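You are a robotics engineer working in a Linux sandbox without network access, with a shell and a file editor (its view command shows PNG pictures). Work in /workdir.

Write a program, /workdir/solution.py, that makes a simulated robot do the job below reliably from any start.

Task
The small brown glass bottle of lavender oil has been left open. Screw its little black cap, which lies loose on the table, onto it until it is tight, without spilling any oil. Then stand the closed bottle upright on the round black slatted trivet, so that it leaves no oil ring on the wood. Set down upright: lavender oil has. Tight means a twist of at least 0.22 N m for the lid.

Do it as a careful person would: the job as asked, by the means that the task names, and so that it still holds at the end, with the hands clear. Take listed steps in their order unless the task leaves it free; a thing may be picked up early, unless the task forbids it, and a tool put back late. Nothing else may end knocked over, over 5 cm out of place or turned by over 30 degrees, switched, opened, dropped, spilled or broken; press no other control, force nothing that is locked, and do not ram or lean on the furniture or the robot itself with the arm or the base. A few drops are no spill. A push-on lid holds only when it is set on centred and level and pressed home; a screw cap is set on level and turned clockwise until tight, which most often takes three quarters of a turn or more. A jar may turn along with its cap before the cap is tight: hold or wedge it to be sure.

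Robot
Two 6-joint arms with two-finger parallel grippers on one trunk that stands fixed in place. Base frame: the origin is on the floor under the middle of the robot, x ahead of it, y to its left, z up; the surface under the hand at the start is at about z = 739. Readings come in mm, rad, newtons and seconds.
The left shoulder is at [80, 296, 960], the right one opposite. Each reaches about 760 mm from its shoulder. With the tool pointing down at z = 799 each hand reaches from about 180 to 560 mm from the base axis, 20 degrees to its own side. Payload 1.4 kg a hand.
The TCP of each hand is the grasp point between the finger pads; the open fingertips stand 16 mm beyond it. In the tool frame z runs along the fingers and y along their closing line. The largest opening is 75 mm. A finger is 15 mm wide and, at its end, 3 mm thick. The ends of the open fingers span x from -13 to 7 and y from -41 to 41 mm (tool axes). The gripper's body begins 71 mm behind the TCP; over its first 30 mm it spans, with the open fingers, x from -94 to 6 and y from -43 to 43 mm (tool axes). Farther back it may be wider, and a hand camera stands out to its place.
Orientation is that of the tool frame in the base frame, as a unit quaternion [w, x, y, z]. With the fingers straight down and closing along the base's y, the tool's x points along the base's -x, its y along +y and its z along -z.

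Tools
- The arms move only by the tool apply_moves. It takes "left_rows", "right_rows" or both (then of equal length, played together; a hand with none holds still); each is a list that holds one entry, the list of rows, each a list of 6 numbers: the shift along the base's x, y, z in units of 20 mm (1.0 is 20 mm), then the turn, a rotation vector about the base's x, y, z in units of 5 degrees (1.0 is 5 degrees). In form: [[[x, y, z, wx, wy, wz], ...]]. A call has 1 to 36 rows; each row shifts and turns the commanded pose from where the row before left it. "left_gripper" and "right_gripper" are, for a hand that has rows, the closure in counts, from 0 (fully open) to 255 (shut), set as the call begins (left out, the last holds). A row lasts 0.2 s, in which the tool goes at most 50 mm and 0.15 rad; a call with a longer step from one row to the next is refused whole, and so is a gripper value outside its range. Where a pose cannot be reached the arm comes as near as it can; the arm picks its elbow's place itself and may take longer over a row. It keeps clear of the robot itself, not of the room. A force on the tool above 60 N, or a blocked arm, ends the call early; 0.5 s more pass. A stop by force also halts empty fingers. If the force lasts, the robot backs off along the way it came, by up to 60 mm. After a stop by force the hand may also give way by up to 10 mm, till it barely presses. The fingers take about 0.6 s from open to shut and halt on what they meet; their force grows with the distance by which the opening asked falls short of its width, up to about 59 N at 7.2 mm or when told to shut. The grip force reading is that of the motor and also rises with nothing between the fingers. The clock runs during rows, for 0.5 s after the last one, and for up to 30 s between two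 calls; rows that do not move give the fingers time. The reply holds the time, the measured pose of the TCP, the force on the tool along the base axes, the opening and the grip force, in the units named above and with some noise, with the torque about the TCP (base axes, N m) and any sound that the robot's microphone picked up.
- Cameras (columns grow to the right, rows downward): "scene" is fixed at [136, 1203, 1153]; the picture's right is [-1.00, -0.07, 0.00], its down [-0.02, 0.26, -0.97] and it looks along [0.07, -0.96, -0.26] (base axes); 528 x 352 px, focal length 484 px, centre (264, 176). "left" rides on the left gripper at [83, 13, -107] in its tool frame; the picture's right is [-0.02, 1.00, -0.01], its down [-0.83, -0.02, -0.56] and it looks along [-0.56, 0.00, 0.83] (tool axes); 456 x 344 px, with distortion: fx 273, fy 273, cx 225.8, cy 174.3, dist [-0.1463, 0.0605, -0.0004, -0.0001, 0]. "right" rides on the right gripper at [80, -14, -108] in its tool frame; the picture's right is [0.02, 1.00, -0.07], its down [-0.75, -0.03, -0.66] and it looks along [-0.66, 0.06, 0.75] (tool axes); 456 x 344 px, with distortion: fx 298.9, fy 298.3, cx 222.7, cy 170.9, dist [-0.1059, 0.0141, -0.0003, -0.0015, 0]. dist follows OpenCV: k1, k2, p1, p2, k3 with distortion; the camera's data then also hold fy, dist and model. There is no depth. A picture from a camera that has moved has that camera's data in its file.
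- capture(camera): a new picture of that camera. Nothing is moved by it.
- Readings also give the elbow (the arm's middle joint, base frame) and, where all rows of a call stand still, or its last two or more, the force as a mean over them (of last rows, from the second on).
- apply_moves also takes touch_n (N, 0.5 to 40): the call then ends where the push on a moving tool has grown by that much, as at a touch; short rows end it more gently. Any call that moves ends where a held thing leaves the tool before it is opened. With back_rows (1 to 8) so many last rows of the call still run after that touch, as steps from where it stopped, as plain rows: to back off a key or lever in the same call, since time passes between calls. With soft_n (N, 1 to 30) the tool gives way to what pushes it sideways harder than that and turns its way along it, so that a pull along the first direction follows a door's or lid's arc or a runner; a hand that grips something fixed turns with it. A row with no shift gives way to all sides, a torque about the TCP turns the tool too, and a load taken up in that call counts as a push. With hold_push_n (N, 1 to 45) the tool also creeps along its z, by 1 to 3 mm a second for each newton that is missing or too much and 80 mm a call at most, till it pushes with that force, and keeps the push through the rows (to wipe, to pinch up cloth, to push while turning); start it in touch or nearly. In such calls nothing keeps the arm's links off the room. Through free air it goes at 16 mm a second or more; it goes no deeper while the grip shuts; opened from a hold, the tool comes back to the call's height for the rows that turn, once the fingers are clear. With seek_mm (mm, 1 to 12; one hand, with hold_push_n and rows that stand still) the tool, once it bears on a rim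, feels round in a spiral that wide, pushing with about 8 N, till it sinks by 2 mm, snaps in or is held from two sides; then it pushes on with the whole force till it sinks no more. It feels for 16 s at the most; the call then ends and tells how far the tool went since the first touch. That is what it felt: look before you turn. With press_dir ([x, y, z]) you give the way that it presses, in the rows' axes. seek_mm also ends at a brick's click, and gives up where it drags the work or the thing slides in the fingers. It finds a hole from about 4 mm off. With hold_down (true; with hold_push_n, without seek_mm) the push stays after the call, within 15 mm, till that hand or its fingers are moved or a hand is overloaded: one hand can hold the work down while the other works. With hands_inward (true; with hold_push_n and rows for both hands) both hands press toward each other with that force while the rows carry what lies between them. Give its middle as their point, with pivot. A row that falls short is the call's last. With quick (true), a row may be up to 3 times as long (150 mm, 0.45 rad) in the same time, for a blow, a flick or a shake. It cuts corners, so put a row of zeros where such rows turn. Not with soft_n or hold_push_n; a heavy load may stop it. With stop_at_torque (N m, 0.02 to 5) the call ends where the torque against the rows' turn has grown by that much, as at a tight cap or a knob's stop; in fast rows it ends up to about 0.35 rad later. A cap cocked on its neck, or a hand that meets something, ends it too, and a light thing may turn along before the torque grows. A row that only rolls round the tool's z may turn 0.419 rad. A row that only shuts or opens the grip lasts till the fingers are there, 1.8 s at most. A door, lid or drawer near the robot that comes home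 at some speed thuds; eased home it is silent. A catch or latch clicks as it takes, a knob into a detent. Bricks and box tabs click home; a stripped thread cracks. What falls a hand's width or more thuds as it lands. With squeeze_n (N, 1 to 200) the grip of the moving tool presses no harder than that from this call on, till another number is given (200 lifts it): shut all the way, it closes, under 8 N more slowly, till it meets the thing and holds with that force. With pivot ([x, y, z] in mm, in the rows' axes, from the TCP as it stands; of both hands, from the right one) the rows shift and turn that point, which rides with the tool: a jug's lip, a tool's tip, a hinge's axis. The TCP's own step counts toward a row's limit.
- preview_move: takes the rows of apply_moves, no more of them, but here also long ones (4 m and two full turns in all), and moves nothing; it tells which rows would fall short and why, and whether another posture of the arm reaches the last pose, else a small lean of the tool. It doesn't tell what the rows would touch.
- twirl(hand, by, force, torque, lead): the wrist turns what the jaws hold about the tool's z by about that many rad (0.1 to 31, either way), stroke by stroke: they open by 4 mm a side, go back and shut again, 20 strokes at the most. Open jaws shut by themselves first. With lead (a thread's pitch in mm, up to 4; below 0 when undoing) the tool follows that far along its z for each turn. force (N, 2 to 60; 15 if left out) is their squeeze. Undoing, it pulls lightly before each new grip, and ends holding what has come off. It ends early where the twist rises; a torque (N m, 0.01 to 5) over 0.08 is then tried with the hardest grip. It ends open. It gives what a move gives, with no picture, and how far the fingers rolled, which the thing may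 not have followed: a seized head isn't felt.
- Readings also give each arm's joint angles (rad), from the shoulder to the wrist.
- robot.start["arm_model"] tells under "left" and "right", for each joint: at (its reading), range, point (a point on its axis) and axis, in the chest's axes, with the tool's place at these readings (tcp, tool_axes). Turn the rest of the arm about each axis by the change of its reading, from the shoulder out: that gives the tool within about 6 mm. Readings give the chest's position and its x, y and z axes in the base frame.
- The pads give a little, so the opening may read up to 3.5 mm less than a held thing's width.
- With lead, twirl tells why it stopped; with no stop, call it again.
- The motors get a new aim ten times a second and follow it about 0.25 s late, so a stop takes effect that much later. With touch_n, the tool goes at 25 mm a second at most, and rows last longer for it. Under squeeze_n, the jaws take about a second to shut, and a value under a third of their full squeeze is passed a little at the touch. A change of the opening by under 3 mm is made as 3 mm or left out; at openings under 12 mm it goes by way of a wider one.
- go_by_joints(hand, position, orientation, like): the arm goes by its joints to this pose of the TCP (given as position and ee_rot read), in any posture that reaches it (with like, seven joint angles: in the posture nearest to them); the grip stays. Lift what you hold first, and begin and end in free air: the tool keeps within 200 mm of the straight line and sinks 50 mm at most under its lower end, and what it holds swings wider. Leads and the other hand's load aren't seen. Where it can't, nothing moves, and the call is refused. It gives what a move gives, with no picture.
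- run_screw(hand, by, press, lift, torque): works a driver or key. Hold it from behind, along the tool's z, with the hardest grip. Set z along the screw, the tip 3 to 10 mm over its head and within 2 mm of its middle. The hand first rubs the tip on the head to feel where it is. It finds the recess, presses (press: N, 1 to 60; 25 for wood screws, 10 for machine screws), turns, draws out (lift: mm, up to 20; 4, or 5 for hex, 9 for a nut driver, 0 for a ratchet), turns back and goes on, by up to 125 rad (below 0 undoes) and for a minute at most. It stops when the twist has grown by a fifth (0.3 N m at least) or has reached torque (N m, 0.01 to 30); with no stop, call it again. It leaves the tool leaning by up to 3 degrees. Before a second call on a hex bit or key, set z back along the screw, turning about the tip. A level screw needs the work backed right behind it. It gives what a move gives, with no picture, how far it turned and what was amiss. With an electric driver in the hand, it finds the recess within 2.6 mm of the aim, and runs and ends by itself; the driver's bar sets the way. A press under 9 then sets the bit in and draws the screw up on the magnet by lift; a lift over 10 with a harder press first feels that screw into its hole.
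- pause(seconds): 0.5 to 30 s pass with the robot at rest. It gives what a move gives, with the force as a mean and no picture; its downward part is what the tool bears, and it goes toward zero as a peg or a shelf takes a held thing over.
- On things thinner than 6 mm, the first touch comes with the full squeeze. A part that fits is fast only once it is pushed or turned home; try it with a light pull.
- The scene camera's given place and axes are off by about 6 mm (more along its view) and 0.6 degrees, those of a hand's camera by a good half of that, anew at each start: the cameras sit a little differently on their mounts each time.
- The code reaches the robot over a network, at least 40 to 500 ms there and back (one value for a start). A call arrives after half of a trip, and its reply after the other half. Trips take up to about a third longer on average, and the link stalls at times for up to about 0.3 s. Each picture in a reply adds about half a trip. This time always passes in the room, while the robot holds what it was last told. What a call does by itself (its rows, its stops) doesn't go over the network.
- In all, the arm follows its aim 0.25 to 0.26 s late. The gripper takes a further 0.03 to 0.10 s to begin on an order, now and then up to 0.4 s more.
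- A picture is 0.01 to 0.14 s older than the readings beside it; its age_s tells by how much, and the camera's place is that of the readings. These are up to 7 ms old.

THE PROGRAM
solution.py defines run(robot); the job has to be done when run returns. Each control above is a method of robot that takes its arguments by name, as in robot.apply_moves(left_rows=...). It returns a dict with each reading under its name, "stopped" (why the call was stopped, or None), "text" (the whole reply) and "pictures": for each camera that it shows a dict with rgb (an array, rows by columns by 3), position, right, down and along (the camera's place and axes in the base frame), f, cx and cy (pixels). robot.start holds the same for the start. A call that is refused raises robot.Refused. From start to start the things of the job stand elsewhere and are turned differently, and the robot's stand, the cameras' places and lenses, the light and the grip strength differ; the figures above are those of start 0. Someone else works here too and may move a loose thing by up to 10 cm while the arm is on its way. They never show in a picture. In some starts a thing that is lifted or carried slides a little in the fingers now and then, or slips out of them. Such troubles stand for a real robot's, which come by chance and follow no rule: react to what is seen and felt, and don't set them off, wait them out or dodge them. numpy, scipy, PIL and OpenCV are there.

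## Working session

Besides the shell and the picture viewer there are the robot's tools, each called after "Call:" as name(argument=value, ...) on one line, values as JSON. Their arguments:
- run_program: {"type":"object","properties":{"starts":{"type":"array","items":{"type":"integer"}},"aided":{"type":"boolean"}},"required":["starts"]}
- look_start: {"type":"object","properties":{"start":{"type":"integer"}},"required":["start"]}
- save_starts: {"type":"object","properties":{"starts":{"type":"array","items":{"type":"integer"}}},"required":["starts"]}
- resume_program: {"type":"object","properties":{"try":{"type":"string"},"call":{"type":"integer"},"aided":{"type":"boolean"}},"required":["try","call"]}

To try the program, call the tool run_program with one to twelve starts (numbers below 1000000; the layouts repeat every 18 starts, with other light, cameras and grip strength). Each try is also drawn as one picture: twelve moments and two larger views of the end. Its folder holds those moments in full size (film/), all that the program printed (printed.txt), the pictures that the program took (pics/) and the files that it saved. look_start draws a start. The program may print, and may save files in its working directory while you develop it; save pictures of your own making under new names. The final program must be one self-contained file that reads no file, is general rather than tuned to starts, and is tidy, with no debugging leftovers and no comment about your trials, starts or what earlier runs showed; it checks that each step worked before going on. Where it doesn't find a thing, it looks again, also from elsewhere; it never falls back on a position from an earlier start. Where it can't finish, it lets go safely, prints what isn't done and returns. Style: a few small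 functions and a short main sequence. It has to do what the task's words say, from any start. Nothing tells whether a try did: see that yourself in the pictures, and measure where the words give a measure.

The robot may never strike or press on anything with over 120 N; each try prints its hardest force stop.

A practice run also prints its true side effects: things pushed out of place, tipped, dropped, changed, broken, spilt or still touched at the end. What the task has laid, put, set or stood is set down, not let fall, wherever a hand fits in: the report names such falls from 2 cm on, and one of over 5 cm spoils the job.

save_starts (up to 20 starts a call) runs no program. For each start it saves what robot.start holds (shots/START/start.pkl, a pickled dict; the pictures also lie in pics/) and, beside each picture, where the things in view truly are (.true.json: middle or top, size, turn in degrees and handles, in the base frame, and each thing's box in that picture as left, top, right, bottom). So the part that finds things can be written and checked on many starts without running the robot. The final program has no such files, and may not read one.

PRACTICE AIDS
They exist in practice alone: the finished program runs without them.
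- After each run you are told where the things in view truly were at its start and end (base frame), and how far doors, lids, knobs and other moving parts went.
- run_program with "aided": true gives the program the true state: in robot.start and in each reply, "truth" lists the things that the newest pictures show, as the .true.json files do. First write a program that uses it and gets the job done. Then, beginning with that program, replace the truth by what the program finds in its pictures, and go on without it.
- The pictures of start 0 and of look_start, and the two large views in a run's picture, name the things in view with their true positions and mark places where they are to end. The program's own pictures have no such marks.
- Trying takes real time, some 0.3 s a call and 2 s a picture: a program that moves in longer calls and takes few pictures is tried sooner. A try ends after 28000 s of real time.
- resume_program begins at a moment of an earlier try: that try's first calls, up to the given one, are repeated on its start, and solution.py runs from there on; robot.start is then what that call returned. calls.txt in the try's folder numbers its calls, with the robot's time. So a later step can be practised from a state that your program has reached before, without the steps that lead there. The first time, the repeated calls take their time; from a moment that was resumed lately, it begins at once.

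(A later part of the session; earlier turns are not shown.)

View /workdir/v/scene0.png

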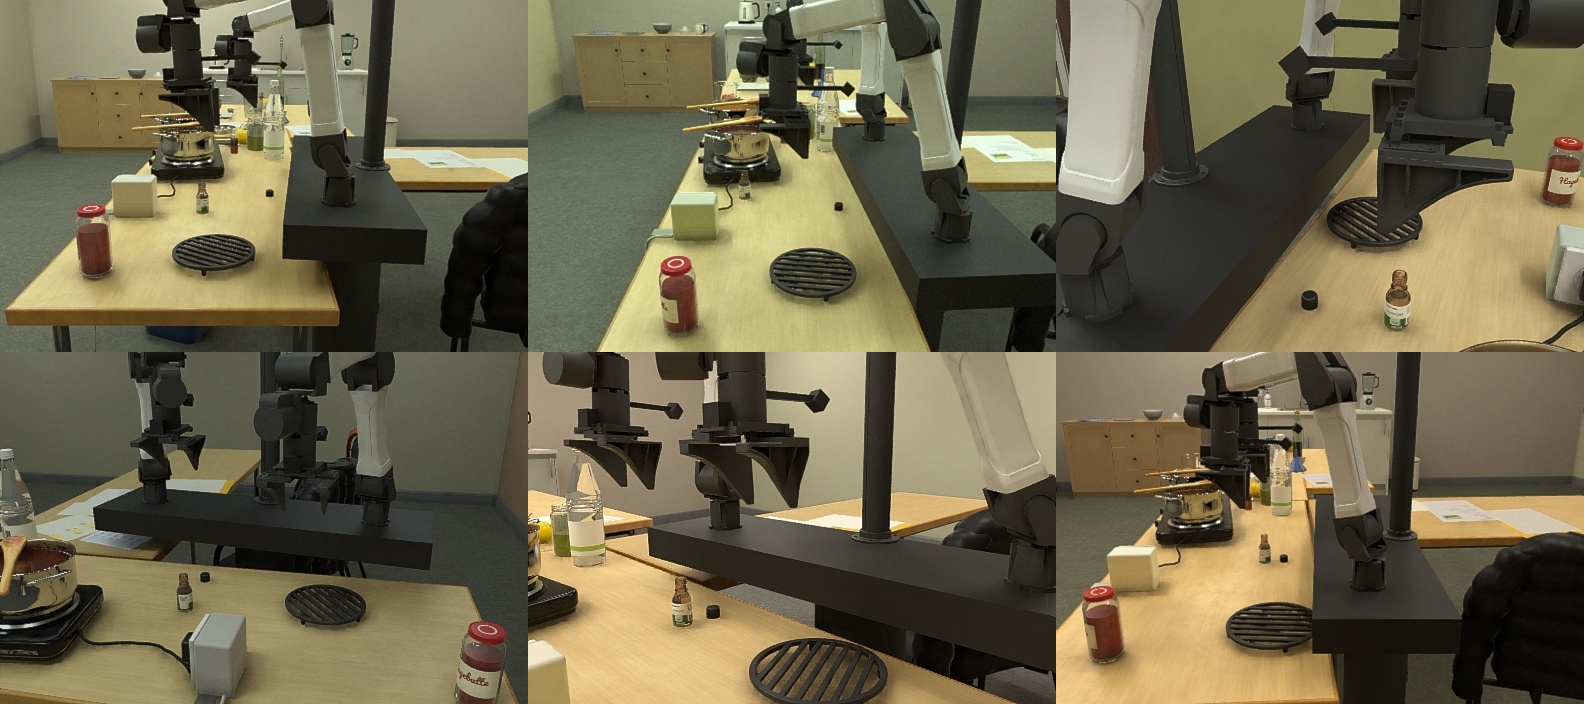

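View /workdir/v/left0.png

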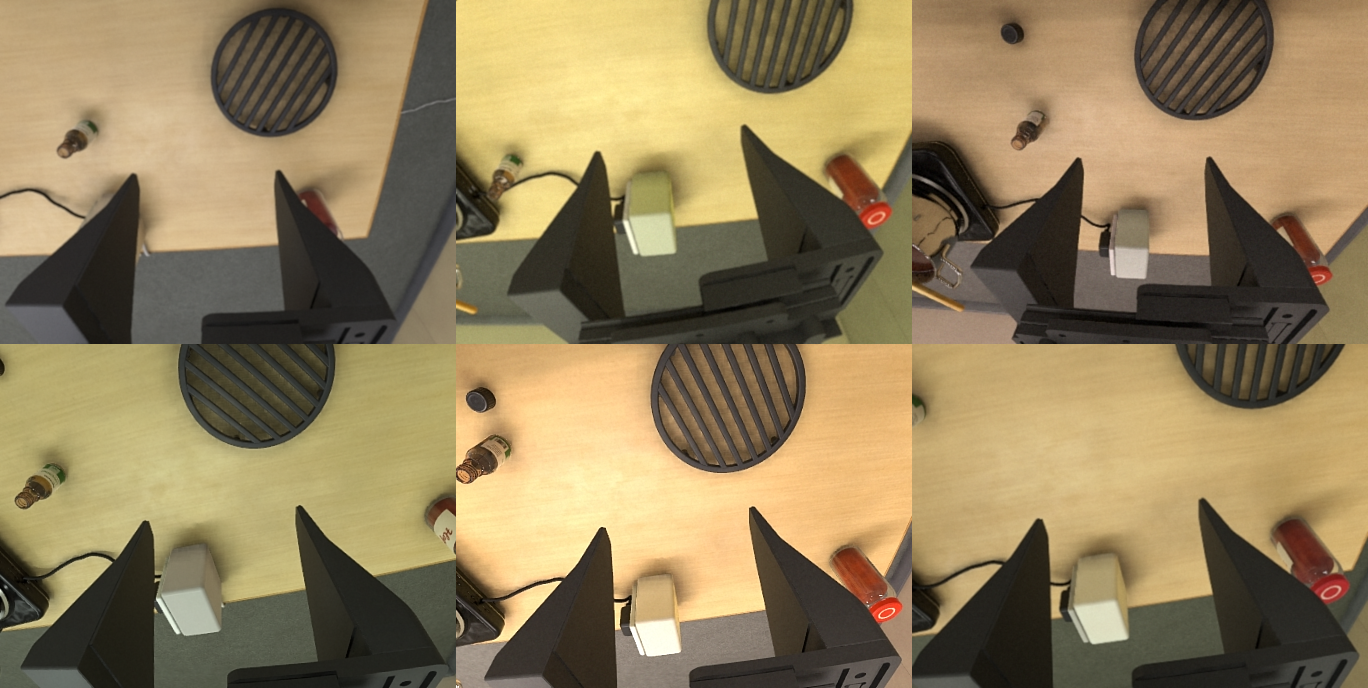

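View /workdir/v/scene1.png

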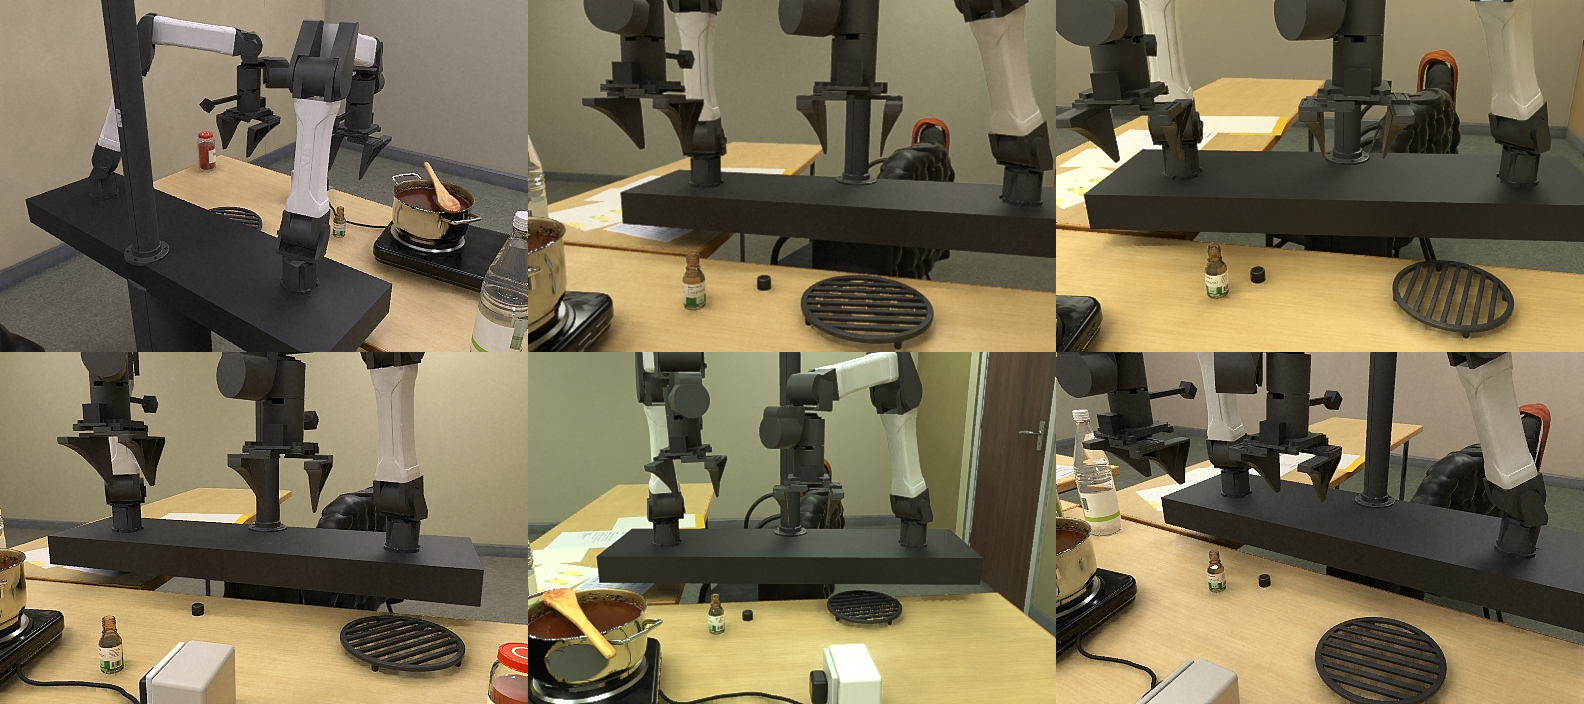

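View /workdir/v/scene2.png

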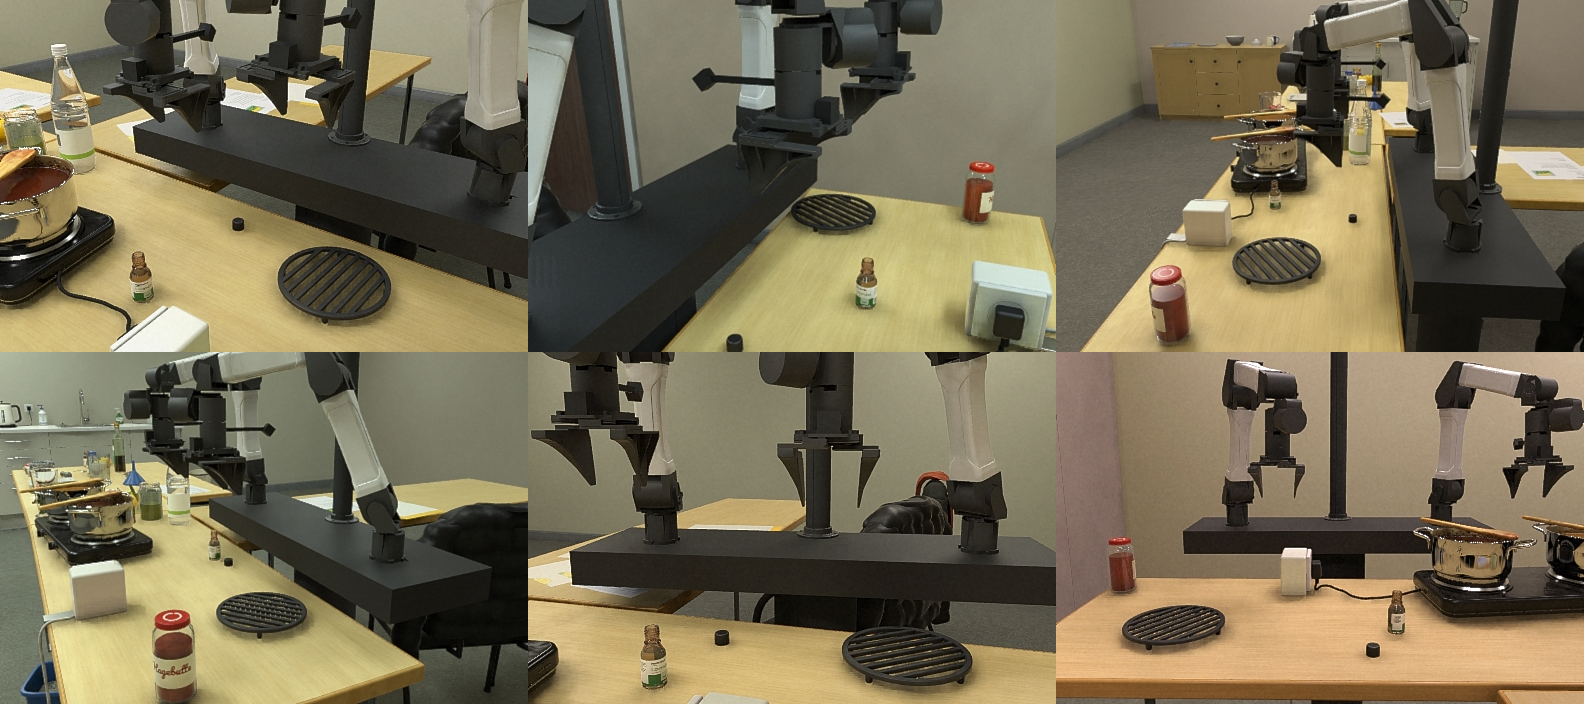

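View /workdir/v/left2.png

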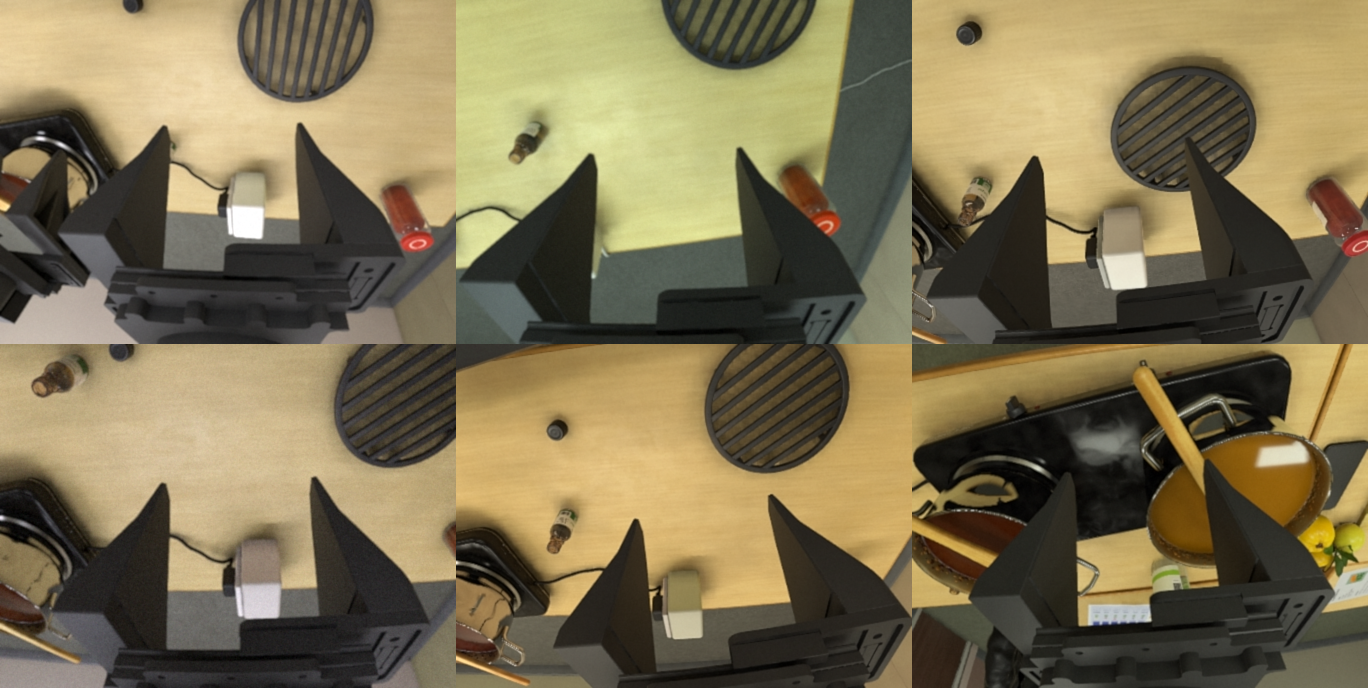

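Call:
look_start(start=17)

```text
time: 0.0
left_position: [270.7, 449.1, 977.1]
left_ee_rot: [0.0, -0.002, 1.0, 0.005]
left_force: [0.2, -0.8, 0.7]
left_moment: [0.0, 0.01, -0.01]
left_opening: 75.0
left_finger_force: 0.0
left_joint angles: [-0.525, 0.084, 0.0, 1.751, 1.304, 1.58, -0.522]
left_elbow: [96.0, 321.0, 1223.1]
right_position: [292.9, -158.2, 979.7]
right_ee_rot: [0.001, -0.001, 1.0, 0.004]
right_force: [-0.4, -1.1, 0.0]
right_moment: [0.02, 0.01, 0.0]
right_opening: 75.0
right_finger_force: 0.0
right_joint angles: [0.469, 0.145, 0.0, 1.672, 1.321, 1.566, 0.469]
right_elbow: [110.8, -274.1, 1221.1]
chest position: [0.1, 0.0, 960.1]
chest axes: [[1.0, -0.0004, 0.0], [0.0004, 1.0, 0.0], [0.0, 0.0, 1.0]]
pictures: runs/002_start17/pics/000_scene.png, runs/002_start17/pics/000_right.png, runs/002_start17/pics/000_left.png
```

View /workdir/runs/002_start17/pics/000_scene.png

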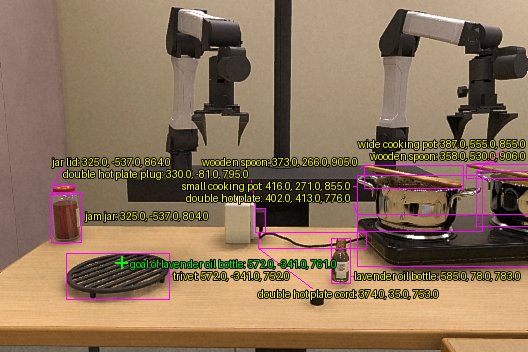

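```bash
cd /workdir && python3 -c "
import json,pickle
t=json.load(open(f'shots/17/pics/000_scene.true.json'))['things']
for x in t: print(x)
import numpy as np
from scipy.spatial.transform import Rotation as R
for i in range(18):
    s=pickle.load(open(f'shots/{i}/start.pkl','rb'))
    o=[]
    for h in ['left','right']:
        q=s[h+'_ee_rot']; M=R.from_quat([q[1],q[2],q[3],q[0]]).as_matrix(); p=s['pictures'][h]
        o.append((np.round(M.T@(p['position']-s[h+'_position'])).tolist(),np.round(M.T@p['along'],2).tolist(),p['f']))
    print(i,o)
"; python3 -c "import matplotlib; print(matplotlib.__version__)"; python3 -c "import sklearn"; python3 -c "import torch"; which gcc g++ cc
```

```text
{'name': 'lavender oil bottle', 'centre': [585.0, 78.0, 783.0], 'size': [32.0, 32.0, 80.0], 'yaw': -174.0, 'tilt': 0, 'foot_top_z': [743.0, 823.0], 'box': [331, 238, 350, 283]}
{'name': 'trivet', 'top': [572.0, -341.0, 761.0], 'size': [127.0, 127.0], 'yaw': -37.0}
{'name': 'wooden spoon', 'centre': [358.0, 530.0, 906.0], 'size': [290.0, 46.0, 12.0], 'yaw': 27.0, 'tilt': 2, 'foot_top_z': [898.0, 913.0], 'box': [466, 164, 528, 178]}
{'name': 'left heat knob', 'centre': [271.0, 479.0, 772.0], 'moves': 'turns', 'axis': [0.99, 0.1, 0.0], 'pivot': [278.0, 480.0, 772.0], 'now': 0.0, 'shut_open': [0.0, 130.0]}
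{'name': 'wide cooking pot', 'centre': [387.0, 555.0, 855.0], 'size': [206.0, 271.0, 91.0], 'yaw': -92.0, 'tilt': 0, 'foot_top_z': [809.0, 900.0], 'handles': [[504.0, 621.0, 895.0], [270.0, 490.0, 895.0]], 'box': [476, 171, 528, 226]}
{'name': 'double hot plate plug', 'centre': [330.0, -81.0, 795.0], 'size': [36.0, 40.0, 43.0], 'yaw': 178.0, 'tilt': 89, 'foot_top_z': [775.0, 816.0], 'box': [255, 208, 265, 232]}
{'name': 'wooden spoon', 'centre': [373.0, 266.0, 905.0], 'size': [270.0, 46.0, 12.0], 'yaw': 32.0, 'tilt': 1, 'foot_top_z': [898.0, 913.0], 'box': [364, 165, 463, 188]}
{'name': 'right heat knob', 'centre': [287.0, 322.0, 772.0], 'moves': 'turns', 'axis': [0.99, 0.1, 0.0], 'pivot': [294.0, 323.0, 772.0], 'now': 0.0, 'shut_open': [0.0, 130.0]}
{'name': 'double hot plate', 'centre': [402.0, 413.0, 776.0], 'size': [486.0, 232.0, 66.0], 'yaw': -84.0, 'tilt': 0, 'foot_top_z': [743.0, 809.0], 'box': [357, 214, 528, 266]}
{'name': 'small cooking pot', 'centre': [416.0, 271.0, 855.0], 'size': [255.0, 208.0, 91.0], 'yaw': -92.0, 'tilt': 0, 'foot_top_z': [809.0, 900.0], 'handles': [[490.0, 374.0, 895.0], [342.0, 168.0, 895.0]], 'box': [357, 175, 482, 231]}
{'name': 'double hot plate cord', 'centre': [374.0, 35.0, 753.0], 'corners': [[397.0, 167.0, 765.0], [397.0, 167.0, 765.0], [330.0, -69.0, 746.0], [335.0, -74.0, 753.0]], 'top_z': 766.0, 'box': [258, 232, 366, 248]}
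{'name': 'jar lid', 'centre': [325.0, -537.0, 864.0], 'size': [51.0, 50.0, 10.0], 'yaw': -102.0, 'tilt': 0, 'foot_top_z': [859.0, 869.0], 'box': [52, 185, 75, 194]}
{'name': 'trivet', 'centre': [572.0, -341.0, 752.0], 'size': [187.0, 187.0, 17.0], 'yaw': -37.0, 'tilt': 0, 'foot_top_z': [743.0, 761.0], 'box': [66, 253, 169, 299]}
{'name': 'jam jar', 'centre': [325.0, -537.0, 804.0], 'size': [60.0, 60.0, 122.0], 'yaw': -102.0, 'tilt': 0, 'foot_top_z': [743.0, 866.0], 'box': [51, 192, 81, 242]}
{'name': 'glass water bottle', 'centre': [692.0, 494.0, 888.0], 'size': [81.0, 81.0, 289.0], 'yaw': 179.0, 'tilt': 0, 'foot_top_z': [743.0, 1032.0]}
0 [([83.0, 13.0, -107.0], [-0.56, 0.0, 0.83], 273.0), ([80.0, -14.0, -109.0], [-0.66, 0.06, 0.75], 298.9)]
1 [([80.0, 3.0, -105.0], [-0.65, 0.0, 0.76], 274.0), ([82.0, -8.0, -107.0], [-0.63, 0.13, 0.76], 274.3)]
2 [([87.0, 11.0, -110.0], [-0.59, -0.11, 0.8], 241.8), ([83.0, -2.0, -110.0], [-0.67, 0.08, 0.74], 283.0)]
3 [([86.0, 9.0, -106.0], [-0.54, -0.06, 0.84], 282.1), ([78.0, -9.0, -107.0], [-0.66, 0.11, 0.75], 252.1)]
4 [([85.0, 11.0, -107.0], [-0.57, -0.03, 0.82], 279.9), ([84.0, -10.0, -106.0], [-0.55, 0.12, 0.83], 309.5)]
5 [([83.0, 12.0, -107.0], [-0.58, -0.0, 0.81], 299.4), ([84.0, -10.0, -109.0], [-0.56, 0.02, 0.83], 294.9)]
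6 [([87.0, 12.0, -109.0], [-0.6, -0.06, 0.8], 254.3), ([79.0, -8.0, -108.0], [-0.63, 0.07, 0.77], 262.2)]
7 [([86.0, 12.0, -105.0], [-0.61, -0.02, 0.79], 291.8), ([79.0, -13.0, -110.0], [-0.62, 0.06, 0.78], 289.1)]
8 [([85.0, 9.0, -106.0], [-0.56, -0.07, 0.83], 315.5), ([82.0, -7.0, -111.0], [-0.67, -0.0, 0.74], 279.9)]
9 [([85.0, 7.0, -109.0], [-0.56, -0.01, 0.83], 277.5), ([79.0, -9.0, -110.0], [-0.59, 0.08, 0.8], 274.1)]
10 [([82.0, 7.0, -106.0], [-0.57, -0.11, 0.82], 230.9), ([86.0, -9.0, -109.0], [-0.62, 0.03, 0.78], 291.0)]
11 [([86.0, 5.0, -110.0], [-0.55, -0.03, 0.83], 264.8), ([82.0, -8.0, -108.0], [-0.65, 0.07, 0.76], 274.8)]
12 [([81.0, 8.0, -108.0], [-0.66, -0.09, 0.74], 255.4), ([80.0, -11.0, -106.0], [-0.54, 0.1, 0.84], 275.5)]
13 [([80.0, 11.0, -108.0], [-0.54, -0.03, 0.84], 275.8), ([89.0, -9.0, -111.0], [-0.65, 0.09, 0.75], 265.9)]
14 [([84.0, 13.0, -105.0], [-0.61, 0.0, 0.8], 303.1), ([82.0, -11.0, -110.0], [-0.57, -0.0, 0.82], 267.8)]
15 [([83.0, 10.0, -105.0], [-0.65, -0.05, 0.76], 290.8), ([86.0, -11.0, -111.0], [-0.55, 0.11, 0.83], 280.7)]
16 [([87.0, 4.0, -111.0], [-0.56, -0.1, 0.82], 267.8), ([86.0, -4.0, -112.0], [-0.67, 0.03, 0.74], 288.5)]
17 [([82.0, 3.0, -109.0], [-0.66, -0.04, 0.75], 264.0), ([80.0, -13.0, -111.0], [-0.64, 0.11, 0.76], 284.8)]Traceback (most recent call last):
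  File "<string>", line 1, in <module>
    import matplotlib; print(matplotlib.__version__)
    ^^^^^^^^^^^^^^^^^
ModuleNotFoundError: No module named 'matplotlib'
Traceback (most recent call last):
  File "<string>", line 1, in <module>
    import sklearn
ModuleNotFoundError: No module named 'sklearn'
Traceback (most recent call last):
  File "<string>", line 1, in <module>
    import torch
ModuleNotFoundError: No module named 'torch'
which: no gcc in (/usr/local/sbin:/usr/local/bin:/usr/sbin:/usr/bin:/sbin:/bin)
which: no g++ in (/usr/local/sbin:/usr/local/bin:/usr/sbin:/usr/bin:/sbin:/bin)
which: no cc in (/usr/local/sbin:/usr/local/bin:/usr/sbin:/usr/bin:/sbin:/bin)
```

Call:
save_starts(starts=[18,19,20,21,22,23,35,53,71,89,36,37,1017,500003])

```text
shots/18: start.pkl, pics/000_scene.true.json, pics/000_right.true.json, pics/000_left.true.json
shots/19: start.pkl, pics/000_scene.true.json, pics/000_right.true.json, pics/000_left.true.json
shots/20: start.pkl, pics/000_scene.true.json, pics/000_right.true.json, pics/000_left.true.json
shots/21: start.pkl, pics/000_scene.true.json, pics/000_right.true.json, pics/000_left.true.json
shots/22: start.pkl, pics/000_scene.true.json, pics/000_right.true.json, pics/000_left.true.json
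shots/23: start.pkl, pics/000_scene.true.json, pics/000_right.true.json, pics/000_left.true.json
shots/35: start.pkl, pics/000_scene.true.json, pics/000_right.true.json, pics/000_left.true.json
shots/53: start.pkl, pics/000_scene.true.json, pics/000_right.true.json, pics/000_left.true.json
shots/71: start.pkl, pics/000_scene.true.json, pics/000_right.true.json, pics/000_left.true.json
shots/89: start.pkl, pics/000_scene.true.json, pics/000_right.true.json, pics/000_left.true.json
shots/36: start.pkl, pics/000_scene.true.json, pics/000_right.true.json, pics/000_left.true.json
shots/37: start.pkl, pics/000_scene.true.json, pics/000_right.true.json, pics/000_left.true.json
shots/1017: start.pkl, pics/000_scene.true.json, pics/000_right.true.json, pics/000_left.true.json
shots/500003: start.pkl, pics/000_scene.true.json, pics/000_right.true.json, pics/000_left.true.json
```

```bash
cd /workdir && python3 -c "
import json,pickle,numpy as np
for i in [0,18,36,1,19,37,2,20,3,21,4,22,5,23,17,35,53,71,89,1017,500003]:
    t=json.load(open(f'shots/{i}/pics/000_scene.true.json'))['things']
    s=pickle.load(open(f'shots/{i}/start.pkl','rb'))
    print(i, 'L',s['left_position'],'cam',s['pictures']['scene']['position'],[ (x['name'][:3],x['centre'],x['size']) for x in t if x['name'] in ('lavender oil bottle','lid','trivet') and 'centre' in x])
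s=pickle.load(open(f'shots/17/start.pkl','rb'));p=s['pictures']['scene']
d=p['along']+p['right']*(317-264)/p['f']+p['down']*(298-176)/p['f']
print(p['position']+d*(752-p['position'][2])/d[2])
s=pickle.load(open(f'shots/0/start.pkl','rb'));p=s['pictures']['scene']
d=p['along']+p['right']*(269.5-264)/p['f']+p['down']*(193-176)/p['f']
print(p['position']+d*(748-p['position'][2])/d[2])
"
python3 -c "
import pickle,numpy as np,cv2
ims=[pickle.load(open(f'/workdir/shots/{i}/start.pkl','rb'))['pictures']['scene']['rgb'] for i in [2,4,16,13]]
crops=[ims[0][255:345,235:365],ims[1][205:295,105:235],ims[2][255:345,95:225],ims[3][245:335,270:400]]
m=np.vstack([np.hstack(crops[:2]),np.hstack(crops[2:])])
cv2.imwrite('/workdir/v/a.png',cv2.resize(m,None,fx=5,fy=5,interpolation=cv2.INTER_CUBIC)[:,:,::-1])
"
```

```text
0 L [313.4, 241.7, 1003.9] cam [ 136. 1203. 1153.] [('lav', [383.0, 52.0, 779.0], [32.0, 32.0, 80.0]), ('tri', [304.0, 320.0, 748.0], [166.0, 166.0, 19.0])]
18 L [309.5, 247.2, 974.8] cam [ 111.   848.3 1129.7] [('lav', [383.0, 52.0, 779.0], [32.0, 32.0, 80.0]), ('tri', [304.0, 320.0, 748.0], [166.0, 166.0, 19.0]), ('lid', [222.0, -106.0, 748.0], [24.0, 24.0, 18.0])]
36 L [324.1, 227.7, 1013.6] cam [ 276.2 1162.8 1398.1] [('lav', [383.0, 52.0, 779.0], [32.0, 32.0, 80.0]), ('lid', [222.0, -106.0, 748.0], [24.0, 24.0, 18.0]), ('tri', [304.0, 320.0, 748.0], [166.0, 166.0, 19.0])]
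1 L [317.0, 99.9, 971.2] cam [ 411.2 1067.7 1286.4] [('lav', [447.0, -167.0, 774.0], [32.0, 32.0, 80.0]), ('tri', [305.0, 232.0, 744.0], [175.0, 175.0, 19.0]), ('lid', [199.0, -78.0, 743.0], [24.0, 24.0, 18.0])]
19 L [319.9, 96.8, 971.4] cam [ 373.5 1092.2 1217.9] [('lav', [447.0, -167.0, 774.0], [32.0, 32.0, 80.0]), ('tri', [305.0, 232.0, 744.0], [175.0, 175.0, 19.0]), ('lid', [199.0, -78.0, 743.0], [24.0, 24.0, 18.0])]
37 L [264.8, 62.4, 971.2] cam [  45.1  768.1 1259.6] [('lav', [447.0, -167.0, 774.0], [32.0, 32.0, 80.0]), ('lid', [199.0, -78.0, 743.0], [24.0, 24.0, 18.0]), ('tri', [305.0, 232.0, 744.0], [175.0, 175.0, 19.0])]
2 L [268.4, 55.0, 981.1] cam [ 417.9 -618.6 1193.4] [('lav', [338.0, -101.0, 784.0], [32.0, 32.0, 80.0]), ('tri', [250.0, 135.0, 754.0], [170.0, 170.0, 19.0]), ('lid', [218.0, -104.0, 753.0], [24.0, 24.0, 18.0])]
20 L [270.1, 46.7, 981.2] cam [ 118.4 -681.2 1100.8] [('lav', [338.0, -101.0, 784.0], [32.0, 32.0, 80.0]), ('tri', [250.0, 135.0, 754.0], [170.0, 170.0, 19.0]), ('lid', [218.0, -104.0, 753.0], [24.0, 24.0, 18.0])]
3 L [345.4, 189.7, 972.8] cam [1197.5  396.2 1234.8] [('lav', [392.0, -47.0, 776.0], [32.0, 32.0, 80.0]), ('tri', [301.0, 231.0, 745.0], [168.0, 168.0, 18.0]), ('lid', [251.0, -67.0, 745.0], [24.0, 24.0, 18.0])]
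21 L [309.9, 120.2, 973.0] cam [ 871.7  131.6 1219.6] [('lav', [392.0, -47.0, 776.0], [32.0, 32.0, 80.0]), ('lid', [251.0, -67.0, 745.0], [24.0, 24.0, 18.0]), ('tri', [301.0, 231.0, 745.0], [168.0, 168.0, 18.0])]
4 L [272.2, 29.1, 979.7] cam [ 705.2  438.5 1053.1] [('lav', [271.0, -174.0, 782.0], [32.0, 32.0, 80.0]), ('tri', [269.0, 107.0, 751.0], [176.0, 176.0, 18.0]), ('lid', [216.0, -161.0, 751.0], [24.0, 24.0, 18.0])]
22 L [273.7, 9.8, 980.2] cam [ 844.8 -119.5 1163.2] [('lav', [271.0, -173.0, 782.0], [32.0, 32.0, 80.0]), ('tri', [269.0, 107.0, 751.0], [176.0, 176.0, 18.0]), ('lid', [216.0, -161.0, 751.0], [24.0, 24.0, 18.0])]
5 L [314.4, 115.5, 981.5] cam [ 153.6 1144.6 1234.2] [('lav', [300.0, -108.0, 785.0], [32.0, 32.0, 80.0]), ('lid', [249.0, -115.0, 754.0], [24.0, 24.0, 18.0]), ('tri', [243.0, 265.0, 754.0], [188.0, 188.0, 17.0])]
23 L [262.4, 73.2, 981.9] cam [3.0000e-01 8.0990e+02 1.0474e+03] [('lav', [300.0, -108.0, 785.0], [32.0, 32.0, 80.0]), ('lid', [249.0, -115.0, 754.0], [24.0, 24.0, 18.0]), ('tri', [243.0, 265.0, 754.0], [188.0, 188.0, 17.0])]
17 L [270.7, 449.1, 977.1] cam [1411.2  -79.2 1090.7] [('lav', [585.0, 78.0, 783.0], [32.0, 32.0, 80.0]), ('tri', [572.0, -341.0, 752.0], [187.0, 187.0, 17.0])]
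35 L [272.8, 451.4, 977.3] cam [1325.4  371.3 1185.2] [('lav', [585.0, 78.0, 783.0], [32.0, 32.0, 80.0])]
53 L [272.8, 451.5, 976.4] cam [ 845.2 -845.5 1147.3] [('lav', [585.0, 78.0, 783.0], [32.0, 32.0, 80.0]), ('tri', [572.0, -341.0, 752.0], [187.0, 187.0, 17.0])]
71 L [272.8, 451.9, 976.8] cam [1123.5 -676.1 1076.5] [('lav', [585.0, 78.0, 783.0], [32.0, 32.0, 80.0]), ('tri', [572.0, -341.0, 752.0], [187.0, 187.0, 17.0])]
89 L [272.7, 451.5, 977.4] cam [1139.3 -634.7 1170.1] [('lav', [585.0, 78.0, 783.0], [32.0, 32.0, 80.0]), ('tri', [572.0, -341.0, 752.0], [187.0, 187.0, 17.0])]
1017 L [296.2, 154.1, 979.9] cam [ 986.3  266.9 1166.8] [('lav', [445.0, -83.0, 784.0], [32.0, 32.0, 80.0]), ('lid', [215.0, -56.0, 753.0], [24.0, 24.0, 18.0]), ('tri', [253.0, 311.0, 753.0], [188.0, 188.0, 18.0])]
500003 L [302.0, 136.4, 979.7] cam [ -18.5 -784.1 1077.8] [('lav', [585.0, 78.0, 783.0], [32.0, 32.0, 80.0]), ('tri', [572.0, -341.0, 752.0], [187.0, 187.0, 17.0])]
[704.51503395  15.04862062 752.        ]
[ 211.51193996 -120.07519695  748.        ]
```

View /workdir/v/a.png

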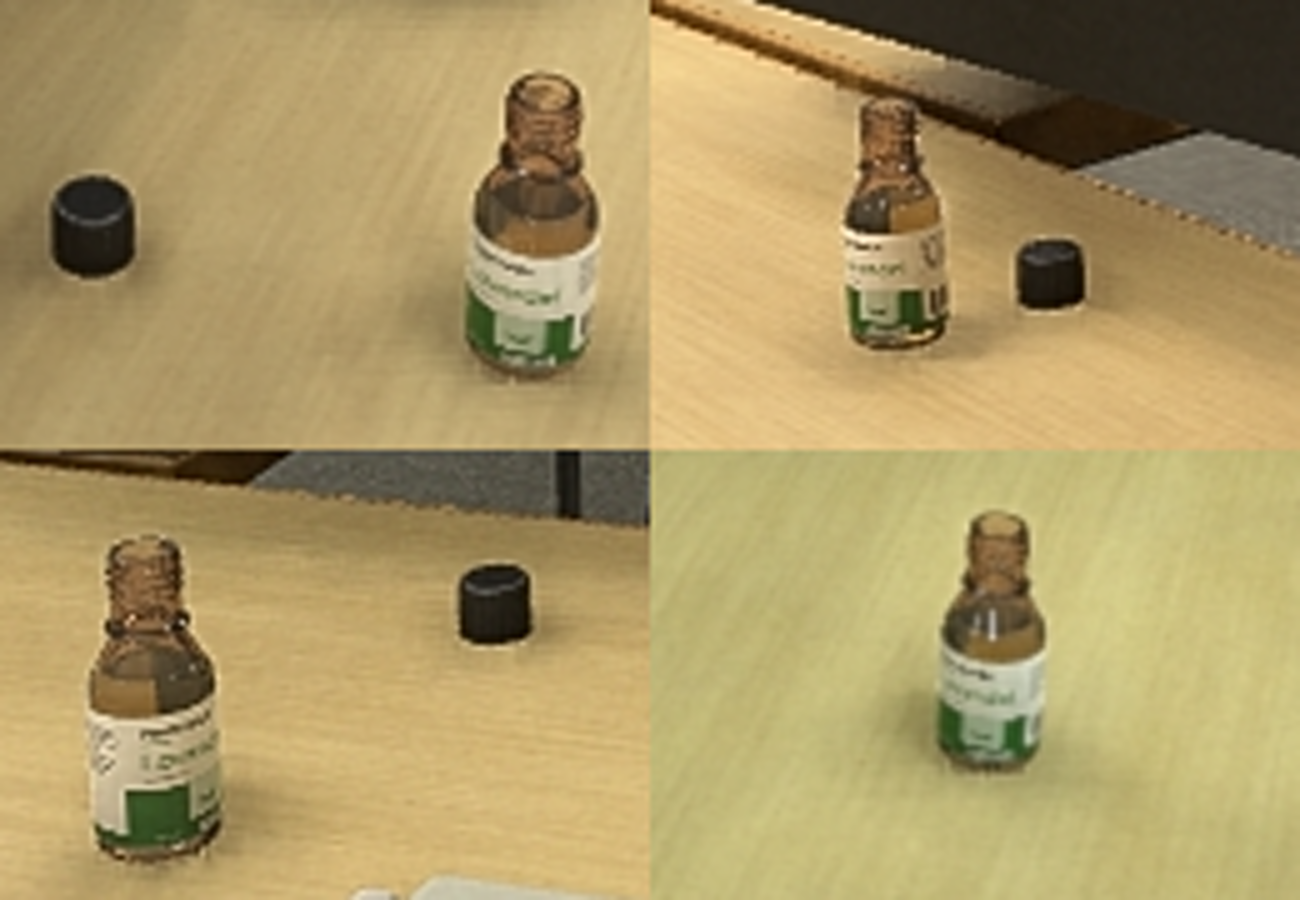

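```bash
mkdir -p /workdir/dev && cd /workdir && cat > dev/kin0.py <<'EOF'
import pickle,numpy as np
from scipy.spatial.transform import Rotation as Rot
np.set_printoptions(precision=3,suppress=True,linewidth=160)
for st in (0,5,17):
  s=pickle.load(open(f'/workdir/shots/{st}/start.pkl','rb'))
  for h in ('left','right'):
    m=s['arm_model'][h]
    q0=np.array([0,0,0,np.pi/2,0,np.pi/2,0])
    P=np.array(m['point']+[m['tcp']],float);A=np.array(m['axis'],float);T=np.array(m['tool_axes']).T
    for j in range(7):
        if j==2: continue
        R=Rot.from_rotvec(A[j]/np.linalg.norm(A[j])*(q0[j]-m['at'][j])).as_matrix()
        P[j+1:]=(P[j+1:]-P[j])@R.T+P[j];A[j+1:]=A[j+1:]@R.T;T=R@T
    print(st,h,np.round(P,1).tolist(),np.round(A,2).tolist(),np.round(T,3).tolist())
EOF
python3 dev/kin0.py
python3 -c "
import pickle,numpy as np,cv2
ims=[pickle.load(open(f'/workdir/shots/{i}/start.pkl','rb'))['pictures']['scene']['rgb'] for i in [2,4,16,9]]
crops=[ims[0][0:240,208:528],ims[1][0:240,10:330],ims[2][0:240,0:320+0],ims[3][0:240,30:350]]
crops[2]=ims[2][0:240,70:390]
m=np.vstack([np.hstack(crops[:2]),np.hstack(crops[2:])[:190]])
m=(255*(m/255.)**0.6).astype(np.uint8)
cv2.imwrite('/workdir/v/a.png',cv2.resize(m,None,fx=2.2,fy=2.2,interpolation=cv2.INTER_CUBIC)[:,:,::-1])
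"
```

```text
0 left [[60.0, 300.0, -40.9], [80.0, 300.0, 0.0], [80.0, 300.0, 0.0], [80.0, 300.0, 264.0], [325.1, 300.0, 324.0], [399.0, 300.0, 363.5], [434.4, 300.0, 323.9], [565.4, 300.0, 279.9]] [[0.0, 0.0, -1.0], [-0.0, 1.0, 0.0], [0.0, 0.0, 0.0], [-0.0, 1.0, -0.0], [-0.0, 1.0, -0.0], [-0.0, -0.0, 1.0], [-1.0, -0.0, -0.0]] [[0.0, -0.0, 1.0], [-0.0, 1.0, 0.0], [-1.0, -0.0, 0.0]]
0 right [[60.0, -300.0, -40.9], [80.0, -300.0, 0.0], [80.0, -300.0, 0.0], [80.1, -300.0, 264.0], [325.0, -299.9, 324.0], [399.0, -300.0, 363.5], [434.3, -300.0, 324.0], [565.3, -300.0, 279.9]] [[0.0, 0.0, 1.0], [0.0, 1.0, 0.0], [0.0, 0.0, 0.0], [0.0, 1.0, 0.0], [0.0, 1.0, 0.0], [-0.0, 0.0, -1.0], [1.0, -0.0, -0.0]] [[-0.0, 0.0, 1.0], [0.0, 1.0, -0.0], [-1.0, 0.0, -0.0]]
5 left [[60.0, 300.0, -40.9], [80.0, 300.0, 0.0], [80.0, 300.0, 0.0], [80.0, 299.9, 264.0], [325.0, 300.0, 324.0], [399.0, 299.9, 363.5], [434.3, 300.0, 324.0], [565.4, 300.0, 280.0]] [[0.0, 0.0, -1.0], [0.0, 1.0, 0.0], [0.0, 0.0, 0.0], [0.0, 1.0, 0.0], [0.0, 1.0, 0.0], [0.0, -0.0, 1.0], [-1.0, 0.0, 0.0]] [[-0.0, 0.0, 1.0], [0.0, 1.0, -0.0], [-1.0, 0.0, -0.0]]
5 right [[60.0, -300.0, -40.9], [80.0, -300.0, 0.0], [80.0, -300.0, 0.0], [80.0, -300.0, 264.0], [325.0, -300.0, 324.0], [399.0, -300.0, 363.5], [434.3, -300.1, 324.0], [565.2, -300.1, 279.9]] [[0.0, 0.0, 1.0], [0.0, 1.0, 0.0], [0.0, 0.0, 0.0], [0.0, 1.0, 0.0], [0.0, 1.0, 0.0], [-0.0, 0.0, -1.0], [1.0, -0.0, -0.0]] [[-0.0, 0.0, 1.0], [0.0, 1.0, -0.0], [-1.0, 0.0, -0.0]]
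17 left [[60.0, 300.0, -40.9], [80.0, 300.0, -0.0], [80.0, 300.0, -0.0], [80.0, 299.9, 264.0], [325.0, 299.9, 324.0], [399.0, 300.0, 363.5], [434.3, 300.0, 324.0], [565.3, 300.0, 280.0]] [[0.0, 0.0, -1.0], [0.0, 1.0, 0.0], [0.0, 0.0, 0.0], [0.0, 1.0, -0.0], [0.0, 1.0, -0.0], [-0.0, 0.0, 1.0], [-1.0, 0.0, -0.0]] [[0.0, 0.0, 1.0], [-0.0, 1.0, -0.0], [-1.0, -0.0, 0.0]]
17 right [[60.0, -300.0, -40.9], [80.0, -300.0, 0.0], [80.0, -300.0, 0.0], [80.0, -299.9, 264.0], [325.0, -300.0, 324.0], [399.0, -300.0, 363.4], [434.3, -300.0, 324.0], [565.3, -300.0, 280.0]] [[0.0, 0.0, 1.0], [0.0, 1.0, 0.0], [0.0, 0.0, 0.0], [0.0, 1.0, 0.0], [0.0, 1.0, 0.0], [0.0, -0.0, -1.0], [1.0, -0.0, 0.0]] [[0.0, 0.0, 1.0], [-0.0, 1.0, -0.0], [-1.0, 0.0, 0.0]]
```

View /workdir/v/a.png

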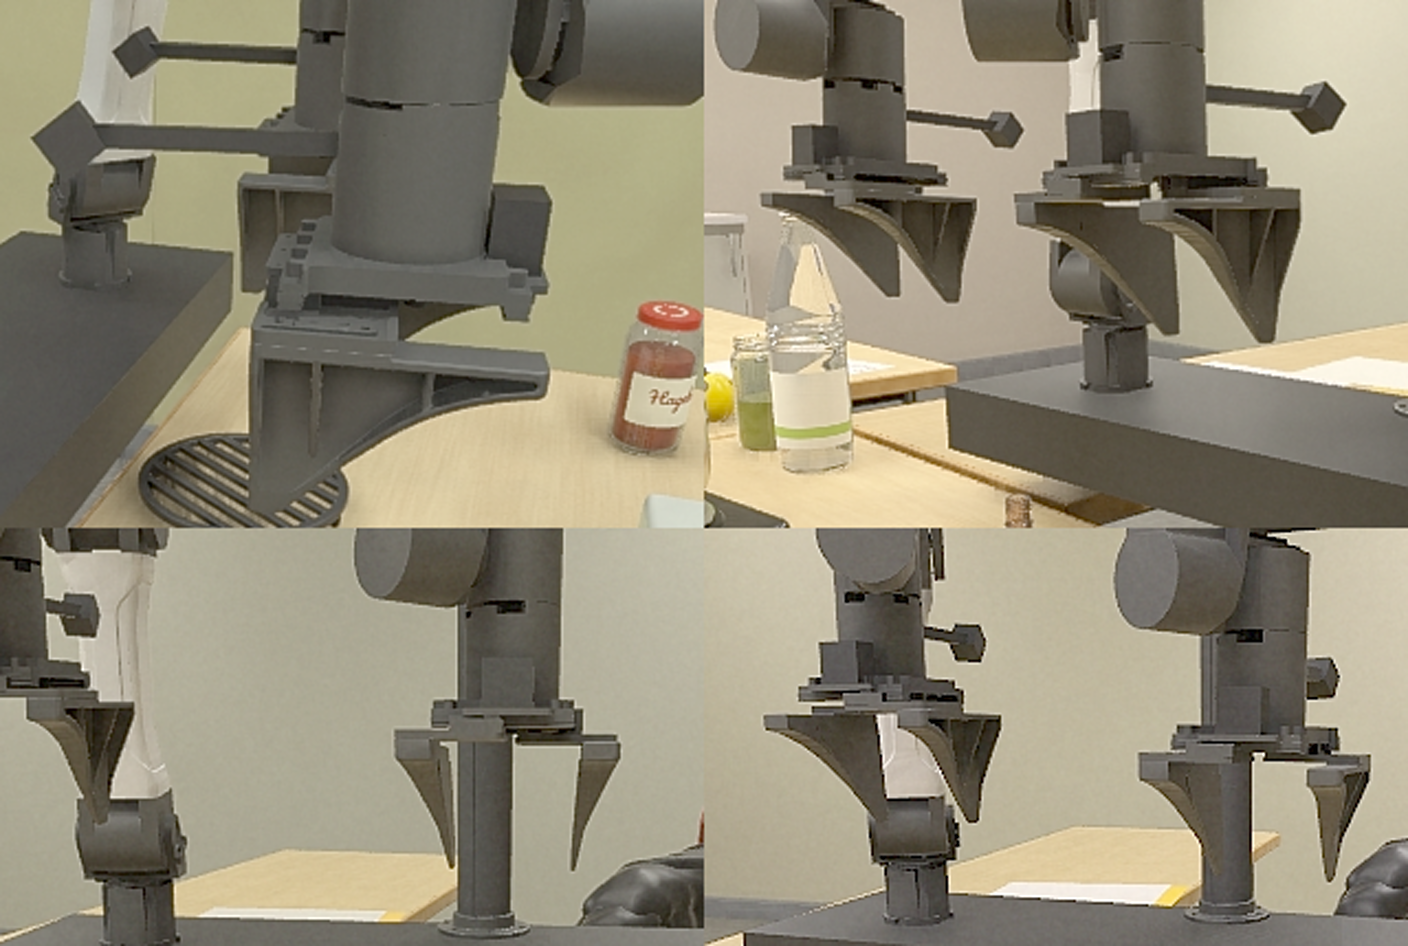

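```bash
cd /workdir && cat > dev/base.py <<'EOF'
import pickle, time
import numpy as np, cv2
from scipy.spatial.transform import Rotation as Rot
np.set_printoptions(precision=2, suppress=True, linewidth=170)
SIDE = {"left": 1.0, "right": -1.0}
X, Y, Z = np.eye(3)
def rot(v): return cv2.Rodrigues(np.asarray(v, float))[0]
def rotvec(R): return Rot.from_matrix(R).as_rotvec()
def quat2R(q): return Rot.from_quat([q[1], q[2], q[3], q[0]]).as_matrix()
def aim(yaw, pitch=90.0):
    """Fingers point toward `yaw`, `pitch` below level, camera on top (at 90: camera lies toward yaw)."""
    return rot(Z*np.radians(yaw)) @ rot(Y*np.radians(pitch)) @ np.array([[0,0,1.],[0,-1,0],[1,0,0]])
class Log:
    def __init__(s, robot):
        s.r = robot; s.log = [("start", {}, robot.start)]; s.last = robot.start; s.Refused = robot.Refused; s.start = robot.start
    def __getattr__(s, n):
        def f(**k):
            o = getattr(s.r, n)(**k); s.log.append((n, k, o))
            if "left_position" in o: s.last = o
            return o
        return f
    def save(s): pickle.dump(s.log, open("log.pkl", "wb"))
def pose(o, h): return np.array(o[h+"_position"]), quat2R(o[h+"_ee_rot"])
def rows_to(dp, dw, step=25., turn=0.12):
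    n = int(max(1, np.ceil(np.linalg.norm(dp)/step), np.ceil(np.linalg.norm(dw)/turn)))
    return [list(map(float, np.r_[dp/20/n, np.degrees(dw)/5/n]))]*n
def goto(r, h, p, R, n=1, **k):
    for i in range(n):
        p0, R0 = pose(r.last, h)
        rows = rows_to(p-p0, rotvec(R@R0.T))
        for j in range(0, len(rows), 35):
            o = r.apply_moves(**{h+"_rows": [rows[j:j+35]+[[0.]*6]]}, **k)
        p1, R1 = pose(o, h)
        print(h, "goto", p, "err", p1-p, np.degrees(rotvec(R1@R.T)), o["stopped"], o[h+"_force"], o[h+"_moment"])
    return o
EOF
python3 - <<'EOF'
import sys; sys.path.insert(0,'/workdir/dev')
from base import *
print(aim(180,90)); print(aim(0,0))
EOF
```

```text
[[-1.  0. -0.]
 [ 0.  1.  0.]
 [ 0.  0. -1.]]
[[ 0.  0.  1.]
 [ 0. -1.  0.]
 [ 1.  0.  0.]]
```

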